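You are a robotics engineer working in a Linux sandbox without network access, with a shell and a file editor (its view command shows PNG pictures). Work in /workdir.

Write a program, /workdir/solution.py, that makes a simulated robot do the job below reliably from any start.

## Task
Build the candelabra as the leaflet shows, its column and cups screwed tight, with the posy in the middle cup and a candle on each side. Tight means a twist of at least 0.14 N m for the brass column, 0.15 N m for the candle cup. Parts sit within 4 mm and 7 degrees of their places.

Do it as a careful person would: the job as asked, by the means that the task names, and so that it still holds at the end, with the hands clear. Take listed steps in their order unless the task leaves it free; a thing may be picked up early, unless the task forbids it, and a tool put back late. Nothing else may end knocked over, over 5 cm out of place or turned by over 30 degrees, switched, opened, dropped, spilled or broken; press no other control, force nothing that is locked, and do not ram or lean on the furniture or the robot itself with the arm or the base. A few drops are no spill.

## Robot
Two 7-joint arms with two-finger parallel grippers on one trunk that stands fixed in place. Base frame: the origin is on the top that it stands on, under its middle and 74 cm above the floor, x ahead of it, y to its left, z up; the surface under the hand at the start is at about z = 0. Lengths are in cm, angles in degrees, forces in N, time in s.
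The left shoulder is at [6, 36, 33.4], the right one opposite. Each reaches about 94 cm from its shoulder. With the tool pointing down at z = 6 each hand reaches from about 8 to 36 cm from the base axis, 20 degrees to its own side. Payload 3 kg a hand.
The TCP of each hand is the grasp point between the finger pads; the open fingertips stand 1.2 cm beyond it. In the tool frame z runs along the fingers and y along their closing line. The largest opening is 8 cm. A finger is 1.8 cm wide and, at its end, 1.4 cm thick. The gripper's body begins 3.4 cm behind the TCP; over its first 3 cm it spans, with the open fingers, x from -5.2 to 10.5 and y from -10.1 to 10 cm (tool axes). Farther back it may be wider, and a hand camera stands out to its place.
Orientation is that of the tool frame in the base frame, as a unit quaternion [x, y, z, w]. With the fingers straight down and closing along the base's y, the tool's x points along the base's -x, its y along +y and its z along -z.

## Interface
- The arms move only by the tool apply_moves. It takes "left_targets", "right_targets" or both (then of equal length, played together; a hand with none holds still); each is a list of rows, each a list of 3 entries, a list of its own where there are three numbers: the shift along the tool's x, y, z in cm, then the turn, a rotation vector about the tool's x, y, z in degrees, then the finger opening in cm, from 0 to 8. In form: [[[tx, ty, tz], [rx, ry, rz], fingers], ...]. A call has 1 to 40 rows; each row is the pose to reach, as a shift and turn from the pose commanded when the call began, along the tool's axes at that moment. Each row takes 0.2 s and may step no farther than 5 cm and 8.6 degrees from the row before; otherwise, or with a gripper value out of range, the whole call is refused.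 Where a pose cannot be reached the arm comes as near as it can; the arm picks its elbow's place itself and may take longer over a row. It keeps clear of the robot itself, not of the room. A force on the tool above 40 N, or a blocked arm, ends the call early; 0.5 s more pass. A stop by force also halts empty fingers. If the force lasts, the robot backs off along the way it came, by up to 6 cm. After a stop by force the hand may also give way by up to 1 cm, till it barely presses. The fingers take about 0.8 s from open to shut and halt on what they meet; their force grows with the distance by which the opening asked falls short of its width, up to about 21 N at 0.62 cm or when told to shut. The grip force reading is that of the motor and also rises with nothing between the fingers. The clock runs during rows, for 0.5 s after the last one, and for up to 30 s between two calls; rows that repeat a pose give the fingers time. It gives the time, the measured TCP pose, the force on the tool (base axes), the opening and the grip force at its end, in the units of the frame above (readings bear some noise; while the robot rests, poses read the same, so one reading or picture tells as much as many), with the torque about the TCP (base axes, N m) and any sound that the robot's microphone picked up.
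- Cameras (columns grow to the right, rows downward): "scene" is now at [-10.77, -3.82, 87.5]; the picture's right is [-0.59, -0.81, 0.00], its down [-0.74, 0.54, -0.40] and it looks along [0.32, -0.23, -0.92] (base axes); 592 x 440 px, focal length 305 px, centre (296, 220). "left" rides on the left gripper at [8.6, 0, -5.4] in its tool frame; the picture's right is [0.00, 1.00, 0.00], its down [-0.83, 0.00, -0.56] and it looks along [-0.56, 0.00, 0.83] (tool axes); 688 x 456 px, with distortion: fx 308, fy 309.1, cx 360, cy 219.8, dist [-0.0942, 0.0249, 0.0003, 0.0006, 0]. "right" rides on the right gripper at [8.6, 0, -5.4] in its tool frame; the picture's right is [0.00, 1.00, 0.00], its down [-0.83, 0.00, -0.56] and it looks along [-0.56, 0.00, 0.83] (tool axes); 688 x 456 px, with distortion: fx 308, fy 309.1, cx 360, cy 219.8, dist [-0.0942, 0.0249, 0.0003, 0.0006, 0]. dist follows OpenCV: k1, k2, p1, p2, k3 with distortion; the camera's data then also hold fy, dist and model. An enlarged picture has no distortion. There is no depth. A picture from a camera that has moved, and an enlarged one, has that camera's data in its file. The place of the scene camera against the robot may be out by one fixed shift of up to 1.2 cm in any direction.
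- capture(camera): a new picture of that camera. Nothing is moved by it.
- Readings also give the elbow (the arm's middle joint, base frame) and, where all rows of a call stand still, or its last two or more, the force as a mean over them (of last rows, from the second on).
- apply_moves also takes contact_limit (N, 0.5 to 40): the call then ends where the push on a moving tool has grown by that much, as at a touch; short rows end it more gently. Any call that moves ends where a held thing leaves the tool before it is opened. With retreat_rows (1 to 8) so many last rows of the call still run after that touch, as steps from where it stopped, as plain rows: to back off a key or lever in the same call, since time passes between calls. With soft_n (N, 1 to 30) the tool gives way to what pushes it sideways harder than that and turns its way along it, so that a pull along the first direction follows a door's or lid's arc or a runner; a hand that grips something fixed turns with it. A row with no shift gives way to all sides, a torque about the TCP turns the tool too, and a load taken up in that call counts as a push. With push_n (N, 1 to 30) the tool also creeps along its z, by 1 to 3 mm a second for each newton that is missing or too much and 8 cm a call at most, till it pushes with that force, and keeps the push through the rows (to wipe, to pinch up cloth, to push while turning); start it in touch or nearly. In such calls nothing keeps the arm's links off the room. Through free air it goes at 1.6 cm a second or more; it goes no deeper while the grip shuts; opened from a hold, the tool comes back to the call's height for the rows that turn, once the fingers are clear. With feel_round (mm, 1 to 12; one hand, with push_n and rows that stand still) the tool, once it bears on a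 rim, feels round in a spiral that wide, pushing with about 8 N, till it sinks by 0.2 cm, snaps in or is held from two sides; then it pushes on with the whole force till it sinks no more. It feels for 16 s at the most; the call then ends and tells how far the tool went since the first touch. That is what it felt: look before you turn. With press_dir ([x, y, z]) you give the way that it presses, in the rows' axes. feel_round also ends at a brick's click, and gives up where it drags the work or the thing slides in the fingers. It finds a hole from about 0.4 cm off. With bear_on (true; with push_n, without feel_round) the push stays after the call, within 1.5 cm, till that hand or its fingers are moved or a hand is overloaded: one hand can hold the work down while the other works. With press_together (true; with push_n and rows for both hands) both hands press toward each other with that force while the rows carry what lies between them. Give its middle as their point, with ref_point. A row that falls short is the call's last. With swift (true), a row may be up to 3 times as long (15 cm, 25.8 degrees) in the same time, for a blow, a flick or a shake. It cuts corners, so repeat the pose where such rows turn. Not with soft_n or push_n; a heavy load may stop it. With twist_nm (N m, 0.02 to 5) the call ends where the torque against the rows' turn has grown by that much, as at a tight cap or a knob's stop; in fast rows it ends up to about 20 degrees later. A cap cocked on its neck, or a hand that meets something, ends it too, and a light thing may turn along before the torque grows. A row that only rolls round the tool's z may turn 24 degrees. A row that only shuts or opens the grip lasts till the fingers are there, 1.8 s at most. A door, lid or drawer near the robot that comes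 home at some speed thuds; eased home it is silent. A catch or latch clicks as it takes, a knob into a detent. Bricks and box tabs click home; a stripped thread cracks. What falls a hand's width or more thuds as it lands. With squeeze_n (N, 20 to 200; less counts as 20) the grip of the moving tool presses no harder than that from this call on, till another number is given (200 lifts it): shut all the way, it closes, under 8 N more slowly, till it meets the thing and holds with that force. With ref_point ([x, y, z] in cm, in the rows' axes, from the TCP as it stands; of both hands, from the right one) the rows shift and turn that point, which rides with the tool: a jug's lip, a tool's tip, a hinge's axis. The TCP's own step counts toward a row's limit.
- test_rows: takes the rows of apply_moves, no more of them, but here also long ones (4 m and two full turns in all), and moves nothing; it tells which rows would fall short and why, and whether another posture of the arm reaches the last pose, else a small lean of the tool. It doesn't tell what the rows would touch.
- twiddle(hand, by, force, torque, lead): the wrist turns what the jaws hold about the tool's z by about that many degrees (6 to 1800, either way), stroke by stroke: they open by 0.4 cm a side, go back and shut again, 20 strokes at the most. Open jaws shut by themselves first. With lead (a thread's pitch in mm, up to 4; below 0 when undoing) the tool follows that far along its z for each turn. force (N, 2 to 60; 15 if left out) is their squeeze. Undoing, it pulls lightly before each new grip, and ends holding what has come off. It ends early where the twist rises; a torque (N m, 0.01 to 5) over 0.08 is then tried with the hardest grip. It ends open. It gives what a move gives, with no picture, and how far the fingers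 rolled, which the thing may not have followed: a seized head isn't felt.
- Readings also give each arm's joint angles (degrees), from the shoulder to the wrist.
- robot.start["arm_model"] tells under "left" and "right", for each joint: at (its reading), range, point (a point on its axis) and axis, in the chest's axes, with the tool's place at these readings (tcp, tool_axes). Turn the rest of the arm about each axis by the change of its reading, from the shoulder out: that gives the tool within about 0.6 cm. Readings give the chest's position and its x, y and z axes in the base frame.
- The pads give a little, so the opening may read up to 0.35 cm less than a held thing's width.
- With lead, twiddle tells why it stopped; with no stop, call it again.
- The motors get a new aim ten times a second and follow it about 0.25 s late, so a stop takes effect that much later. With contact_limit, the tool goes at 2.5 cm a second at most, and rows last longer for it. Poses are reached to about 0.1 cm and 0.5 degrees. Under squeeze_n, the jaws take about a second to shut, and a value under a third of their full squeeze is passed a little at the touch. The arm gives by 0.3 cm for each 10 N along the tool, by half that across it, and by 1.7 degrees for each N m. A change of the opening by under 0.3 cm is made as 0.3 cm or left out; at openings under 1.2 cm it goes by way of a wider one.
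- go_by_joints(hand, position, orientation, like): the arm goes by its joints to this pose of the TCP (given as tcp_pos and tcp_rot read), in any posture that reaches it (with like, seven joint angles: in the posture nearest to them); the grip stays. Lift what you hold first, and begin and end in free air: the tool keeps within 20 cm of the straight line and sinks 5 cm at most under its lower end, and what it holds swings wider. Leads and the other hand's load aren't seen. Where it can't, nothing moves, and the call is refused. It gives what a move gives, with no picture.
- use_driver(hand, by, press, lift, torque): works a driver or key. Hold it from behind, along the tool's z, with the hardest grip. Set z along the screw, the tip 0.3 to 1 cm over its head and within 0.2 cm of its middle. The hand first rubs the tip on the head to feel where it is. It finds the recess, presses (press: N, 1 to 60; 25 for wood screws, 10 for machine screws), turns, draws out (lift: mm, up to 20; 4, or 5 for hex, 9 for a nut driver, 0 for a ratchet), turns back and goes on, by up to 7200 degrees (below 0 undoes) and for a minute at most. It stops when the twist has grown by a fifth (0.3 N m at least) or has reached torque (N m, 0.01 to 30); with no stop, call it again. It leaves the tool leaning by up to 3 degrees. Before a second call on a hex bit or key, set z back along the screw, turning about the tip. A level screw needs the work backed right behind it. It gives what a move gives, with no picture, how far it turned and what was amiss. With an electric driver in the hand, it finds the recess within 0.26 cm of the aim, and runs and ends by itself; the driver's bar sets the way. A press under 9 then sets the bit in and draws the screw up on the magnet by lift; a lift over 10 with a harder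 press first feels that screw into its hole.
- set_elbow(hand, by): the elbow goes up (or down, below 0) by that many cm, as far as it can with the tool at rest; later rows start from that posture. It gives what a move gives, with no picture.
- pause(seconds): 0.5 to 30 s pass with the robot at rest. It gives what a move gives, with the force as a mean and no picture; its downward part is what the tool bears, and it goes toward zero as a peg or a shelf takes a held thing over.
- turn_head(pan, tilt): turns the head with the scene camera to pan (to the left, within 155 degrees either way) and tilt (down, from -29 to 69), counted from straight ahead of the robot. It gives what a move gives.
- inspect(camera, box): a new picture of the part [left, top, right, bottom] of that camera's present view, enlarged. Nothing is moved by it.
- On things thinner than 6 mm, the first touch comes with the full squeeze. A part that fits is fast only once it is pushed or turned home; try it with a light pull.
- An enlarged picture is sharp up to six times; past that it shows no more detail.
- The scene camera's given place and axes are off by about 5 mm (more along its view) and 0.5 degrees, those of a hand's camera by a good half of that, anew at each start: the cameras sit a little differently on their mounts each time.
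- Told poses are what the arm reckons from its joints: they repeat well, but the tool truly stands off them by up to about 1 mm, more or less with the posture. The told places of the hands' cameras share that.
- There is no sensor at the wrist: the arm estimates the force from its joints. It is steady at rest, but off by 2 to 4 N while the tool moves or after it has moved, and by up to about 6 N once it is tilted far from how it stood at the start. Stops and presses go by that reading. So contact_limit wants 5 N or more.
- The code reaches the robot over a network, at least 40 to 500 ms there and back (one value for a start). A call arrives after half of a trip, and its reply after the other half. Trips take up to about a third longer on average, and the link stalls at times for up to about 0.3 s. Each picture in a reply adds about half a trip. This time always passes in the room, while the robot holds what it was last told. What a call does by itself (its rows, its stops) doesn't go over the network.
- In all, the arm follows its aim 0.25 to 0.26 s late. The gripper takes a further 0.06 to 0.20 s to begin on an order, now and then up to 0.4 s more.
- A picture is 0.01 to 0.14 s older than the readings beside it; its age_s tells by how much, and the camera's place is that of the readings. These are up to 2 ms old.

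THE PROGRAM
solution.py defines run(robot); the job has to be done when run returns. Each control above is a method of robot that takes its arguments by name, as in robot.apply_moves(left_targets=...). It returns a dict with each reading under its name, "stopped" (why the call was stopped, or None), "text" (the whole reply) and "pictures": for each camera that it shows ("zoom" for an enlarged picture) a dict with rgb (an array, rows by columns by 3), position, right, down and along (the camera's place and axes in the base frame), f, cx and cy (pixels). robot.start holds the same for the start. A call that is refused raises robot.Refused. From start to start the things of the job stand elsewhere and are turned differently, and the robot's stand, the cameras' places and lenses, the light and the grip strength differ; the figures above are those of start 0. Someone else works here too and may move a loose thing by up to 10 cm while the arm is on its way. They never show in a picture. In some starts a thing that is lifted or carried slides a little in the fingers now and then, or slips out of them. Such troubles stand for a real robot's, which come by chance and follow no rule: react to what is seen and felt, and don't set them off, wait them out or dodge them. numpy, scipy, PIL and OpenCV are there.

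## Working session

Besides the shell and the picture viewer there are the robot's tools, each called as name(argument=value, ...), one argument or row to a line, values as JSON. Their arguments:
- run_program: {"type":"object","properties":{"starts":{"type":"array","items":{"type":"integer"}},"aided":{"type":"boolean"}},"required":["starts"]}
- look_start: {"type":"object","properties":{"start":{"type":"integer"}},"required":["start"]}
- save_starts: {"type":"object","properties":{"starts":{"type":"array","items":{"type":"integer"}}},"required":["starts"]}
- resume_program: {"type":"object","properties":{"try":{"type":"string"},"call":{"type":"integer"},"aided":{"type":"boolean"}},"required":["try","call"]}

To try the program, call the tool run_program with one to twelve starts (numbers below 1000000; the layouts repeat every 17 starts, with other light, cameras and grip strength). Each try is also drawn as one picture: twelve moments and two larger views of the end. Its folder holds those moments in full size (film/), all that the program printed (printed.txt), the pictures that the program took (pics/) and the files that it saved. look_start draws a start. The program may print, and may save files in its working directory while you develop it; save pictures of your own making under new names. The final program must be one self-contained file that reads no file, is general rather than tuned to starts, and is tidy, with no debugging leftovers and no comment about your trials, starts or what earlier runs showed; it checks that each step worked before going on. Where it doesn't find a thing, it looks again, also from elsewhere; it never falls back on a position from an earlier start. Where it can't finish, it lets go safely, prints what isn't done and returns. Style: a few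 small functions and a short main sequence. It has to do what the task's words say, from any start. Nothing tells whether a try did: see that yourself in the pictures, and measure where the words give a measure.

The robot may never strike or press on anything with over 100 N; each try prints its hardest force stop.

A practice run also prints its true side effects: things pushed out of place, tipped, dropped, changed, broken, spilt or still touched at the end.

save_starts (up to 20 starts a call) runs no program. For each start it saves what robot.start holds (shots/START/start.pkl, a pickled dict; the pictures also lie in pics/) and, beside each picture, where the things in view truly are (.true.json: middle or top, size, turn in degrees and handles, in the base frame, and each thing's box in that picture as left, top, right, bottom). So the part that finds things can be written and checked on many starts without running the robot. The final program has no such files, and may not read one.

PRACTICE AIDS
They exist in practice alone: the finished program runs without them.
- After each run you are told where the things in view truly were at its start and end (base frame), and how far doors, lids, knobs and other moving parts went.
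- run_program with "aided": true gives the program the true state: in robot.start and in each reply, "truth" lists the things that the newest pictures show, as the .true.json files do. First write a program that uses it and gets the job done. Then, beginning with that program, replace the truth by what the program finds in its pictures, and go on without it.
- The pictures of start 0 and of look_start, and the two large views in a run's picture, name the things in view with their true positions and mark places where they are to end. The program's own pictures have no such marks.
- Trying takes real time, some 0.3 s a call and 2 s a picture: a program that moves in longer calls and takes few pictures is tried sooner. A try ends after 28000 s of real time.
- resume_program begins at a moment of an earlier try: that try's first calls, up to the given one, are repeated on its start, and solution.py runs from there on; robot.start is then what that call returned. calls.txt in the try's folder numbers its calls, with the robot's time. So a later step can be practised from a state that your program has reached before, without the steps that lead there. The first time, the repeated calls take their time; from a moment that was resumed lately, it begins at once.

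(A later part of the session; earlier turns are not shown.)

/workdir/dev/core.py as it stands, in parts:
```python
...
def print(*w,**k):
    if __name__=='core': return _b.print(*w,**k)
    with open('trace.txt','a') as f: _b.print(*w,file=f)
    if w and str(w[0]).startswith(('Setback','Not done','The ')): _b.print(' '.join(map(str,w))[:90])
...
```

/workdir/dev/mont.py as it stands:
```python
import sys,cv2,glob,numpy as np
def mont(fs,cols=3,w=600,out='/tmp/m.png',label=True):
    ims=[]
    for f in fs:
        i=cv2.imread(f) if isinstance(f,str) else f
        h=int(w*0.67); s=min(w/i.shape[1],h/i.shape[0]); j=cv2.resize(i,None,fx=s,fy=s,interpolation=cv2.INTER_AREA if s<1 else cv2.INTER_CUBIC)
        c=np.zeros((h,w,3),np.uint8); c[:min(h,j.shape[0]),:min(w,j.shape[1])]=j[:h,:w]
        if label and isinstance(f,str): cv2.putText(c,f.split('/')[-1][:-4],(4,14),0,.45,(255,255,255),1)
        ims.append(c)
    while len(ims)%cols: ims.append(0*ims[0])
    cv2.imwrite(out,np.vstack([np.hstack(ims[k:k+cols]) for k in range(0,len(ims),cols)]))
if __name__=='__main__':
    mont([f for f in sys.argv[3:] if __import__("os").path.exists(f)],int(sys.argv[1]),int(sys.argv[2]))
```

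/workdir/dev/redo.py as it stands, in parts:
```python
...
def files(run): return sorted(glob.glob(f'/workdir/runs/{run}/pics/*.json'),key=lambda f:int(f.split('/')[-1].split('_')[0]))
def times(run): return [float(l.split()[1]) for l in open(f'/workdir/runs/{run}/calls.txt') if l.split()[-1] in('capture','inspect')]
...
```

```bash
cd /workdir; cat src/d_see.py src/g_look.py; cat dev/redo.py
```

```text
# ---------------------------------------------------------------- pictures

def ramp(v, low, high):
    return np.clip((v - low) / (high - low), 0, 1)


class Picture:
    """A picture with its camera's pose and lens; covered marks what the robot itself hides."""

    def __init__(self, data, pose, cast=(0.0, 0.0)):
        self.pose, self.rgb = pose, np.asarray(data['rgb'], np.float32)
        self.focal = np.array([data['f'], data.get('fy', data['f'])])
        self.middle = np.array([data['cx'], data['cy']])
        self.dist = np.array(data.get('dist', np.zeros(5)), float)
        self.size = np.array(self.rgb.shape[1::-1])
        self.covered = np.zeros(self.rgb.shape[:2], np.uint8)
        log = np.log(cv2.GaussianBlur(self.rgb, (0, 0), 0.6) + 6)
        self.red, self.yellow = log[..., 0] - log[..., 1] - cast[0], log[..., 1] - log[..., 2] - cast[1]

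    def likeness(self, colour):
        """From 0 to 1: how much each pixel has the colour."""
        a, b = self.red, self.yellow
        if colour == 'brass':
            return ramp(b - 1.5 * a, 0.08, 0.25) * ramp(a, -0.06, 0.02)
        if colour == 'tape':
            return ramp(-a, 0.08, 0.16) * ramp(b, 0.1, 0.3)
        if colour == 'wax':
            return ramp(a - 0.5 * b, 0.2, 0.32) * ramp(b - 0.4 * a, -0.05, 0.08)
        if colour == 'wood':
            bare = ramp(a + b, 0.3, 0.45) * ramp(-abs(b - 1.5 * a + 0.02), -0.15, -0.09)
            return np.minimum(bare + 0.7 * self.likeness('brass') + 0.7 * self.likeness('wax'), 1)
        if colour == 'flower':
            others = self.likeness('table') + self.likeness('wood') + self.likeness('brass') + self.likeness('wax')
            return cv2.morphologyEx(1 - np.minimum(others, 1), cv2.MORPH_OPEN, np.ones((3, 3)))
        return ramp(-a - b, 0.1, 0.18) * ramp(-a, -0.08, 0)

    def depth(self, points):
        return (points - self.pose[:3, 3]) @ self.pose[:3, 2]

    def project(self, points):
        p = (points - self.pose[:3, 3]) @ self.pose[:3, :3]
        xy = p[..., :2] / np.maximum(p[..., 2:], 0.5)
        r = np.minimum((xy * xy).sum(-1, keepdims=True), 3.0)
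        k1, k2, p1, p2 = self.dist[:4]
        xy = xy * (1 + k1 * r + k2 * r * r + 2 * (xy @ [p2, p1])[..., None].clip(-0.01, 0.01)) + r * [p2, p1]
        return xy * self.focal + self.middle

    def ray(self, pixels):
        K = np.array([[self.focal[0], 0, self.middle[0]], [0, self.focal[1], self.middle[1]], [0, 0, 1]])
        xy = cv2.undistortPoints(np.array(pixels, float).reshape(-1, 1, 2), K, self.dist)[:, 0]
        return np.column_stack([xy, np.ones(len(xy))]) @ self.pose[:3, :3].T

    def on_level(self, pixels, z):
        rays = self.ray(pixels)
        return self.pose[:3, 3] + rays * ((z - self.pose[2, 3]) / np.minimum(rays[:, 2], -0.02))[:, None]

    def shows(self, pixels, border=2):
        inside = ((pixels >= border) & (pixels < self.size - border - 1)).all(-1)
        return inside & (lookup(self.covered, pixels) == 0)

    def paint(self, pieces, mask=None):
        mask = np.zeros_like(self.covered) if mask is None else mask
        for piece in pieces:
            hull = cv2.convexHull(np.round(self.project(piece).clip(-2e4, 2e4) * 16).astype(np.int32))
            cv2.fillConvexPoly(mask, hull, 1, shift=4)
        return mask


def lookup(image, pixels):
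    u = np.round(pixels).astype(int)
    return image[u[..., 1].clip(0, image.shape[0] - 1), u[..., 0].clip(0, image.shape[1] - 1)]


def sample(image, pixels):
    u = pixels.astype(np.float32)
    return cv2.remap(image, u[..., 0], u[..., 1], cv2.INTER_LINEAR, borderMode=cv2.BORDER_REPLICATE)


def edges_of(shape, pose, picture):
    """Points of the shape's outline and of its facing rings, with their normals in the picture."""
    pieces = [carry(pose, piece) for piece in shape.pieces]
    mask = picture.paint(pieces)
    points, normals = [], []

    def walk(loop):
        step = min(0.15, np.ptp(shape.body[:, 0]) / 20) * picture.focal[0] / max(picture.depth(loop).mean(), 1) + 1
        d = np.diff(picture.project(loop), axis=0)
        length = np.r_[0, np.cumsum(norm(d) + 1e-6)]
        s = np.arange(step / 2, length[-1], step)
        k = np.searchsorted(length, s) - 1
        t = ((s - length[k]) / (length[k + 1] - length[k]))[:, None]
        return loop[k] * (1 - t) + loop[k + 1] * t, unit(d[k, ::-1] * [1, -1])

    for piece in pieces:
        hull = cv2.convexHull(picture.project(piece).astype(np.float32), returnPoints=False)[:, 0]
        p, n = walk(piece[np.append(hull, hull[0])])
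        outside = lookup(mask, picture.project(p) + 2.5 * n) == 0
        points.append(p[outside])
        normals.append(n[outside])
    eye = carry(inv(pose), picture.pose[None, :3, 3])[0]
    for x, radius, z, facing in shape.rings:
        if unit(eye - (x, 0, z))[2] * facing > 0.2:
            loop = carry(pose, circle(radius, z) + (x, 0, 0))
            p, n = walk(np.vstack([loop, loop[:1]]))
            points.append(p)
            normals.append(n)
    points, normals = np.vstack(points), np.vstack(normals)
    u, blooms = picture.project(points), picture.paint([carry(pose, piece * [1.2, 1.2, 1]) for piece in shape.blooms])
    seen = picture.shows(u, 4) & (lookup(blooms, u) == 0) & (picture.depth(points) > 4.5)
    return points[seen], normals[seen]


def edge_strength(picture, pixels, normals, offsets):
    """How sharply the colour changes across each edge point, at the offsets (pixels) along its normal."""
    lines = pixels[:, None] + offsets[..., None] * normals[:, None]
    along = normals[:, None, ::-1] * [1, -1]
    across = 0.8 * normals[:, None]
    change = sum(sample(picture.rgb, lines + t * along + across) - sample(picture.rgb, lines + t * along - across)
                 for t in (-1.5, 0, 1.5)) / 3
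    return norm(change) / (sample(picture.rgb, lines).mean(-1) + 40)


def align(views, spread, reach):
    """The change of some parameters that lays model edges on picture edges, and the share of them that fit.

    views: (picture, pixels, normals, pixels per cm, d(offset along the normal) / d(parameter)).
    spread: how far each parameter may be out. reach: how far (cm) the edges are searched.
    """
    t = np.linspace(-reach, reach, 81)
    strength = np.vstack([edge_strength(picture, u, n, scale[:, None] * t) for picture, u, n, scale, _ in views])
    J = np.vstack([slope / scale[:, None] for _, _, _, scale, slope in views]) * spread
    pixel = 1 / np.concatenate([view[3] for view in views])
    rows, worth = np.arange(len(J)), strength / (strength + 0.15)
    worth = worth - worth.mean(1, keepdims=True)
    x, random = np.zeros(len(spread)), np.random.default_rng(0)
    for width in (1.0, 0.5, 0.25, 0.12):
        smooth = ndimage.gaussian_filter1d(worth, 2.5 * width, axis=1)
        tries = np.vstack([x, x + width * random.uniform(-2, 2, (500, len(x)))])
        score = smooth[rows, np.round((tries @ J.T / reach + 1) * 40).astype(int).clip(0, 80)].mean(1)
        x = tries[np.argmax(score - 0.002 * (tries ** 2).sum(1))]
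    for width in (3.0, 2.0, 1.5):
        gate = width * np.maximum(pixel, 0.015)
        k = np.argmax(strength * np.exp(-0.5 * ((t - (J @ x)[:, None]) / gate[:, None]) ** 2), axis=1).clip(3, 77)
        for _ in range(2):
            k = k + np.argmax(strength[rows[:, None], k[:, None] + [-1, 0, 1]], axis=1) - 1
        a, b, c = strength[rows[:, None], k[:, None] + [-1, 0, 1]].T
        found = t[k] + (t[1] - t[0]) * (0.5 * (a - c) / np.minimum(a - 2 * b + c, -1e-6)).clip(-1, 1)
        for _ in range(3):
            weight = ramp(b, 0.04, 0.25) / (1 + (2 * (found - J @ x) / gate) ** 2) ** 2 / (2 * gate) ** 2
            x = np.linalg.solve((J.T * weight) @ J + np.eye(len(x)), (J.T * weight) @ found)
    return x * spread, np.mean((abs(found - J @ x) < gate) & (b > 0.08))


def linearise(picture, points, normals, moved, count):
    """One entry of align's views; moved(x) gives the points after the parameters changed by x."""
    u = picture.project(points)
    slope = [((picture.project(moved(0.01 * e)) - u) * normals).sum(1) / 0.01 for e in np.eye(count)]
    return picture, u, normals, picture.focal[0] / picture.depth(points), np.column_stack(slope)


def refine(shape, pose, pictures, spread, axes=np.eye(4), reach=0.9):
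    """Fit the shape's pose to the pictures' edges. spread: likely error along and about the given axes."""
    quality = 0.0
    for share in (1.0, 0.4):
        views = []
        for picture in pictures:
            points, normals = edges_of(shape, pose, picture)
            if len(points) > 15:
                views.append(linearise(picture, points, normals, lambda x: carry(jog(shape, pose, axes, x), points), 6))
        if not views:
            return pose, 0.0
        x, quality = align(views, share * np.array(spread, float), share * reach)
        pose = jog(shape, pose, axes, x) @ pose
    return pose, quality


def jog(shape, pose, axes, x):
    """The motion for a nudge along and about the given axes, laid through the shape's middle."""
    pivot = axes.copy()
    pivot[:3, 3] = (pose @ shift(z=shape.body[:, 2].mean()))[:3, 3]
    return pivot @ nudge(x) @ inv(pivot)


def search(shape, pose, pictures, spread, axes=np.eye(4)):
    """Like refine, but while the fit is poor it is tried again from round about, and from where the best one lies."""
    best = refine(shape, pose, pictures, spread, axes)
    for wide in np.tile([(4, 4, 1, 0, 0, 0), (4, 4, 3, 2, 3, 3), (0.7, 0.7, 0.3, 0, 0, 0)], (12, 1)):
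        if best[1] < 0.8:
            start = pose if wide[0] > 1 else shift(*(Thing(shape, best[0]).middle - Thing(shape, pose).middle)[:2]) @ pose
            jogged = jog(shape, start, axes, RANDOM.uniform(-wide, wide) * spread) @ start
            fit = refine(shape, jogged, pictures, spread, axes)
            best = fit if fit[1] > best[1] + 0.04 else best
    return best


def slanted(thing, pictures, count):
    """The best fit for a thing that may lie at a slant, on or against something else. A small one may lie any way."""
    shape, fits = thing.shape, []
    levels, span = [0, 0.8, max(thing.cloud[:, 2].min(), 0)], np.ptp(shape.cloud, axis=0).max()
    for swing in (15, 90 if span < 6 else 15, 15, 10, 6):
        starts = [thing.pose, *(pose for pose, _ in fits[:4])]
        for pose in itertools.islice(itertools.cycle(starts), count):
            pose = jog(shape, pose, np.eye(4), RANDOM.normal(0, [0.2, 0.2, 0, swing, swing, min(swing, 150 / span)])) @ pose
            pose = shift(z=RANDOM.choice(levels) - carry(pose, shape.cloud)[:, 2].min()) @ pose
            fits.append(refine(shape, pose, pictures, [0.25, 0.25, 0.3, 5, 5, 4]))
        fits.sort(key=lambda fit: -fit[1])
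        if fits[0][1] > 0.85:
            break
    return fits[0]


MOUNT = shift(8.6, 0, -5.4) @ turn('y', -34.2) @ turn('z', 90)


def finger_pieces(gap):
    """Convex pieces, in the tool frame, that cover the fingers."""
    def slab(z, x, inner, outer, s):
        return [(a, s * (gap / 2 + y), z) for a in (-x, x) for y in (inner, outer)]
    return [np.array(slab(*a, s) + slab(*b, s)) for s in (-1, 1) for a, b in (
        ((1.3, 0.98, -0.1, 1.5), (-0.7, 0.98, -0.1, 1.6)), ((-0.5, 1.0, 0.7, 1.7), (-3.6, 1.2, 0.5, 2.8)))]


def pad_edges(gap):
    """Lines in the tool frame where the dark finger pads end: (point, direction along the line)."""
    t = np.linspace(0, 1, 14)[:, None]
    lines = [((0.88, 0.93, -0.5), (0.88, 0.93, 0.8)), ((-0.7, 0.81, -0.59), (0.7, 0.81, -0.59)),
             ((0.88, 0.15, 0.95), (0.88, 0.8, 0.95)), ((-0.88, 0.15, -0.59), (-0.88, 0.7, -0.59))]
    ends = np.array([(np.array(line) + (0, gap / 2, 0)) * (1, s, 1) for line in lines for s in (-1, 1)])
    return np.vstack([a + t * (b - a) for a, b in ends]), np.repeat(ends[:, 1] - ends[:, 0], len(t), axis=0)


def fit_mount(mount, pictures, gap):
    """The mount, near the given one, that lays the pads' edges on those in the pictures, and the share that fit."""
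    points, directions = pad_edges(gap)
    for reach in (0.3, 0.15, 0.08):
        views = []
        for picture in pictures:
            picture.pose = mount
            u = picture.project(points)
            seen = picture.shows(u)
            normals = unit((picture.project(points + 0.01 * directions) - u)[:, ::-1] * [1, -1])
            views.append(linearise(picture, points[seen], normals[seen],
                                   lambda x: carry(mount @ inv(nudge(x)) @ inv(mount), points[seen]), 6))
        x, quality = align(views, np.array([reach / 3] * 3 + [0.25] * 3), reach)
        mount = mount @ nudge(x)
    return mount, quality


def true_mount(pictures, gap):
    """Where a hand camera really sits in the tool frame, from its pictures of the dark pads on the light fingers."""
    dark = np.array([(x, s * (gap / 2 + y), z) for s in (-1, 1) for y in (0.15, 0.7)
                     for x, z in ((0.88, 0.7), (0.88, 0.1), (0.6, -0.59), (-0.5, -0.59))])
    light = np.array([(x, s * (gap / 2 + y), z) for s in (-1, 1) for x, y, z in (
        (0.88, 1.15, 0.7), (0.88, 1.15, 0.1), (0.88, 1.15, -0.5), (0.5, 1.0, -0.8), (-0.5, 1.0, -0.8))])
    steps = np.array(list(itertools.product(*[np.arange(-r, r, 0.06) for r in (0.9, 0.9, 1.4)])))
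    first = pictures[0]
    first.pose = MOUNT
    grey, moves = np.log(first.rgb.mean(2) + 10), steps[:, None] @ MOUNT[:3, :3].T
    score = sum(sign * lookup(grey, first.project(p - moves)).mean(1) for sign, p in ((1, light), (-1, dark)))
    rough = MOUNT @ shift(*steps[np.argmax(score - 0.01 * norm(steps))])
    fits = [fit_mount(rough @ shift(*RANDOM.normal(0, [0.05, 0.03, 0.2])), pictures, gap) for _ in range(24)]
    trace('mounts', np.round([quality for _, quality in fits], 2))
    best = max(quality for _, quality in fits)
    return MOUNT @ nudge(np.median([between(MOUNT, mount) for mount, quality in fits if quality > best - 0.04], axis=0))


# ---------------------------------------------------------------- finding things

def lattice(*axes):
    return np.stack(np.meshgrid(*axes, indexing='ij'), -1).reshape(-1, len(axes))


HEADINGS = np.arange(0, 360, 15.0)
FIXTURES = np.vstack([filled(MAST_FOOT), lattice([68.0], np.arange(-90, 90, 2), np.arange(20, 90, 2)),
                      lattice(np.arange(-30, 70, 2), [-88.0, 88.0], np.arange(0, 90, 2))])
UNSEEN = np.vstack([lattice(np.arange(-20, 70, 2), np.arange(-90, 90, 2), [28.0]), FIXTURES])
LOOKOUTS = [(56, 18, 20), (33, 4, 0), (14, 15, 0), (37, 36, 0), (18, 60, 0)]  # x, y, tilt toward the robot


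def hide_robot(picture, rig, arm):
    """Mark the pixels in which the arms and the mast may show."""
    own = np.column_stack([arm.chain.balls(arm.joints), Chain.RADII])
    balls = np.vstack([MAST + (-0.5, 0, 0, 0.6), own, arm_balls(arm.other, arm.other.joints)[:len(own)]]
                      + [base_balls(a) - (0, 0, 0, 1.5) for a in rig.arms])
    rows, columns = picture.covered.shape
    rays = unit(picture.ray(lattice(np.arange(0, rows, 4), np.arange(0, columns, 4))[:, ::-1] + 1.5))
    middles = balls[:, :3] - picture.pose[:3, 3]
    along = rays @ middles.T
    hit = ((along > balls[:, 3]) & ((middles ** 2).sum(1) - along ** 2 < balls[:, 3] ** 2)).any(1)
    picture.paint([piece for piece in MAST_FOOT if picture.depth(piece).min() > 1], picture.covered)
    picture.covered |= np.kron(hit.reshape(-(-rows // 4), -1), np.ones((4, 4), np.uint8))[:rows, :columns]


def rest(arm, obstacles, spot=np.zeros(2)):
    q = rest_posture(arm, spot)
    if norm(arm_balls(arm, q) - arm_balls(arm, arm.joints)).max() > 6:
        go(arm, q, obstacles)


def overview(rig, height):
    """Pictures straight down on the whole work top from both hands."""
    pictures = []
    for arm in rig.arms:
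        rest(arm.other, UNSEEN)
        for x, y, tilt in LOOKOUTS:
            poses = shift(x, arm.side * y, height) @ turn('y', tilt) @ tool_down(HEADINGS, 30) @ shift(*-MOUNT[:3, 3])
            plans = Space(arm, UNSEEN, margin=1.0).plans(poses[:, None], 1.5 * abs(np.sin(np.radians(HEADINGS))))
            if plans:
                go(arm, plans[0].joints[0], UNSEEN)
                pictures.append(arm.picture())
                hide_robot(pictures[-1], rig, arm)
    dump_survey(pictures)  # DEV
    return pictures
"rebuild pictures and surveys of a run of the stripped program"
from mock import *
import core
def load_pic(f):
    j=json.load(open(f)); j['rgb']=np.array(Image.open(f[:-4]+'png'))[...,:3]
    C=np.eye(4); C[:3,:3]=np.array([j['right'],j['down'],j['along']]).T; C[:3,3]=j['position']
    C[:3,:3]=Rotation.from_matrix(C[:3,:3]).as_matrix()
    return j,C@inv(MOUNT)
def files(run): return sorted(glob.glob(f'/workdir/runs/{run}/pics/*.json'),key=lambda f:int(f.split('/')[-1].split('_')[0]))
def times(run): return [float(l.split()[1]) for l in open(f'/workdir/runs/{run}/calls.txt') if l.split()[-1] in('capture','inspect')]
def rig_of(run):
    k=int(run.split('start')[1])%17
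    class R: start=pickle.load(open(f'/workdir/shots/{k}/start.pkl','rb'))
    rig=Rig(R); F=[f for f in files(run)]; F=F[len(F)-len(times(run)):]
    for a,fs in zip(rig.arms,(F[:3],F[3:6])):
        it=iter(fs)
        def picture(points=None,a=a,it=it):
            j,T=load_pic(next(it)); return a.view(j,T)
        j,T=load_pic(fs[0]); a.lens=j; a.aim=T; rig.now[a.name+'_tcp_pos']=T[:3,3]; rig.now[a.name+'_tcp_rot']=Rotation.from_matrix(T[:3,:3]).as_quat()
        a.picture=picture; a.calibrate()
    for a in rig.arms: rig.now[a.name+'_joint angles']=rest_posture(a)*a.chain.sign
    return rig,list(zip(times(run),F))
def survey_pics(rig,TF,t0,t1):
    out=[]
    for t,f in TF:
        if t0<t<t1 and 'zoom' not in f:
            a=rig.arms['right' in f.split('/')[-1]]; j,T=load_pic(f); rig.now[a.name+'_finger_gap']=4
            pl=Space(a,UNSEEN[UNSEEN[:,2]>60],margin=0).plans(T[None,None])
            if pl: rig.now[a.name+'_joint angles']=pl[0].joints[0]*a.chain.sign
            p=a.view(j,T); hide_robot(p,rig,a); out.append(p); rig.now[a.name+'_joint angles']=rest_posture(a)*a.chain.sign
    return out
```

```bash
cd /workdir; tail -32 runs/041_start118/printed.txt | cut -c1-250; ls runs/041_start118 runs/041_start118/film; ls runs/041_start118/pics/*right.png | tail -5
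```

```text
68 s: moving the column with the left hand
116 s: moving the column with the left hand
216 s: moving the column with the right hand
276 s: fitting the column with the right hand
454 s: fitting the branch with the right hand
490 s: fitting the dish with the left hand
545 s: fitting the dish with the left hand
Setback: the dish slipped from the fingers
620 s: fitting the dish with the left hand
684 s: fitting the dish with the right hand
759 s: fitting the cup with the left hand
985 s: fitting the cup with the right hand
1206 s: fitting the cup with the right hand
1433 s: fitting the posy with the left hand
1487 s: fitting the candle with the left hand
1521 s: fitting the candle with the left hand
Setback: the candle slipped from the fingers
Setback: no way to bring a candle to its place
Setback: no way to bring a candle to its place
Setback: no way to bring a candle to its place
Setback: no way to bring a candle to its place
Setback: no way to bring a candle to its place
Setback: no way to bring a candle to its place
Setback: no way to bring a candle to its place
Setback: no way to bring a candle to its place
Not done: a candle is not in place
runs/041_start118:
calls.txt
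film
film.png
pics
printed.txt
solution.py
state_01605.0.pkl

runs/041_start118/film:
00_0s.png
01_49s.png
02_113s.png
03_225s.png
04_353s.png
05_542s.png
06_747s.png
07_1028s.png
08_1267s.png
09_1562s.png
10_1823s.png
11_2182s.png
runs/041_start118/pics/373_right.png
runs/041_start118/pics/377_right.png
runs/041_start118/pics/380_right.png
runs/041_start118/pics/382_right.png
runs/041_start118/pics/384_right.png
```

```bash
cd /workdir; cat > /tmp/l.py <<'E'
from redo import *
for t,f in zip(times('041_start118'),files('041_start118')[-len(times('041_start118')):]):
    if 1545<t<1610: print(t,f)
E
./py /tmp/l.py
```

```text
1564.7 /workdir/runs/041_start118/pics/1004_left.json
1571.9 /workdir/runs/041_start118/pics/1008_left.json
1575.5 /workdir/runs/041_start118/pics/1011_left.json
1577.7 /workdir/runs/041_start118/pics/1013_left.json
1580.0 /workdir/runs/041_start118/pics/1015_left.json
1589.7 /workdir/runs/041_start118/pics/1021_right.json
1597.1 /workdir/runs/041_start118/pics/1025_right.json
1600.7 /workdir/runs/041_start118/pics/1028_right.json
1603.0 /workdir/runs/041_start118/pics/1030_right.json
1605.4 /workdir/runs/041_start118/pics/1032_right.json
```

View /workdir/runs/041_start118/film/11_2182s.png

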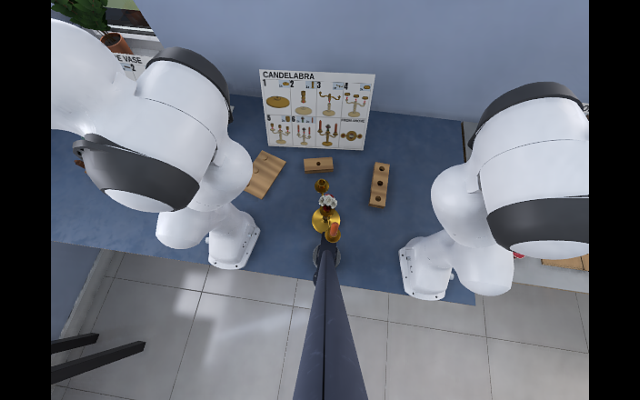

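```bash
cd /workdir; P=runs/041_start118/pics; python3 dev/mont.py 2 688 $P/1030_right.png $P/1032_right.png $P/1028_right.png $P/1025_right.png; ls shots/16; cat shots/16/pics/*scene.true.json | head -c 3500
```

```text
pics
start.pkl
{"time_s": 0.0, "things": [{"name": "candelabra foot", "centre": [15.3, 0.9, 1.7], "size": [11.2, 11.2, 3.4], "yaw": 114.0, "tilt": 0, "foot_top_z": [0.0, 3.4], "box": [291, 225, 319, 252]}, {"name": "candelabra branch", "centre": [27.7, 10.3, 1.3], "size": [20.0, 2.6, 6.9], "yaw": -92.0, "tilt": 92, "foot_top_z": [-0.1, 2.7], "box": [264, 198, 310, 218]}, {"name": "drip dish", "centre": [24.7, 36.7, 2.2], "size": [5.2, 5.2, 1.1], "yaw": 71.0, "tilt": 0, "foot_top_z": [1.6, 2.7], "box": [220, 195, 232, 207]}, {"name": "drip dish", "centre": [31.3, 34.4, 2.2], "size": [5.2, 5.2, 1.1], "yaw": 71.0, "tilt": 0, "foot_top_z": [1.6, 2.7], "box": [229, 182, 241, 194]}, {"name": "drip dish", "centre": [37.9, 32.0, 2.2], "size": [5.2, 5.2, 1.1], "yaw": 71.0, "tilt": 0, "foot_top_z": [1.6, 2.7], "box": [238, 171, 250, 181]}, {"name": "short dinner candle", "centre": [32.0, -17.6, 7.1], "size": [2.1, 2.1, 12.5], "yaw": 87.0, "tilt": 0, "foot_top_z": [0.8, 13.3], "box": [353, 195, 365, 209]}, {"name": "short dinner candle", "centre": [38.8, -18.0, 7.1], "size": [2.1, 2.1, 12.5], "yaw": 87.0, "tilt": 0, "foot_top_z": [0.8, 13.3], "box": [355, 179, 367, 195]}, {"name": "taped posy", "centre": [8.8, -12.4, 1.9], "size": [5.7, 5.5, 9.4], "yaw": -69.0, "tilt": 78, "foot_top_z": [-2.9, 6.7], "box": [329, 247, 344, 272]}, {"name": "brass column", "centre": [2.3, 18.3, 1.4], "size": [3.0, 3.0, 7.0], "yaw": 54.0, "tilt": 92, "foot_top_z": [-0.2, 3.0], "box": [247, 253, 264, 271]}, {"name": "candle cup", "centre": [22.5, 30.3, 2.5], "size": [2.9, 2.9, 3.4], "yaw":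 71.0, "tilt": 0, "foot_top_z": [0.8, 4.2], "box": [234, 203, 242, 212]}, {"name": "candle cup", "centre": [29.1, 27.9, 2.5], "size": [2.9, 2.9, 3.4], "yaw": 71.0, "tilt": 0, "foot_top_z": [0.8, 4.2], "box": [244, 190, 252, 199]}, {"name": "candle cup", "centre": [35.7, 25.6, 2.5], "size": [2.9, 2.9, 3.4], "yaw": 71.0, "tilt": 0, "foot_top_z": [0.8, 4.2], "box": [253, 178, 261, 187]}, {"name": "red ranunculus", "centre": [35.4, 52.0, 8.7], "size": [4.0, 3.8, 15.7], "yaw": 90.0, "tilt": 3, "foot_top_z": [0.7, 16.6], "box": [179, 150, 197, 171]}, {"name": "white rose", "centre": [31.8, 46.0, 8.9], "size": [4.0, 3.8, 16.2], "yaw": 90.0, "tilt": 3, "foot_top_z": [0.7, 17.0], "box": [190, 160, 209, 180]}, {"name": "purple rose", "centre": [28.3, 52.0, 8.9], "size": [4.0, 3.8, 16.2], "yaw": 90.0, "tilt": 3, "foot_top_z": [0.7, 17.1], "box": [172, 165, 187, 180]}, {"name": "pink dahlia", "centre": [24.9, 46.0, 8.6], "size": [4.0, 3.8, 15.7], "yaw": 90.0, "tilt": 3, "foot_top_z": [0.7, 16.6], "box": [186, 177, 198, 189]}]}
```

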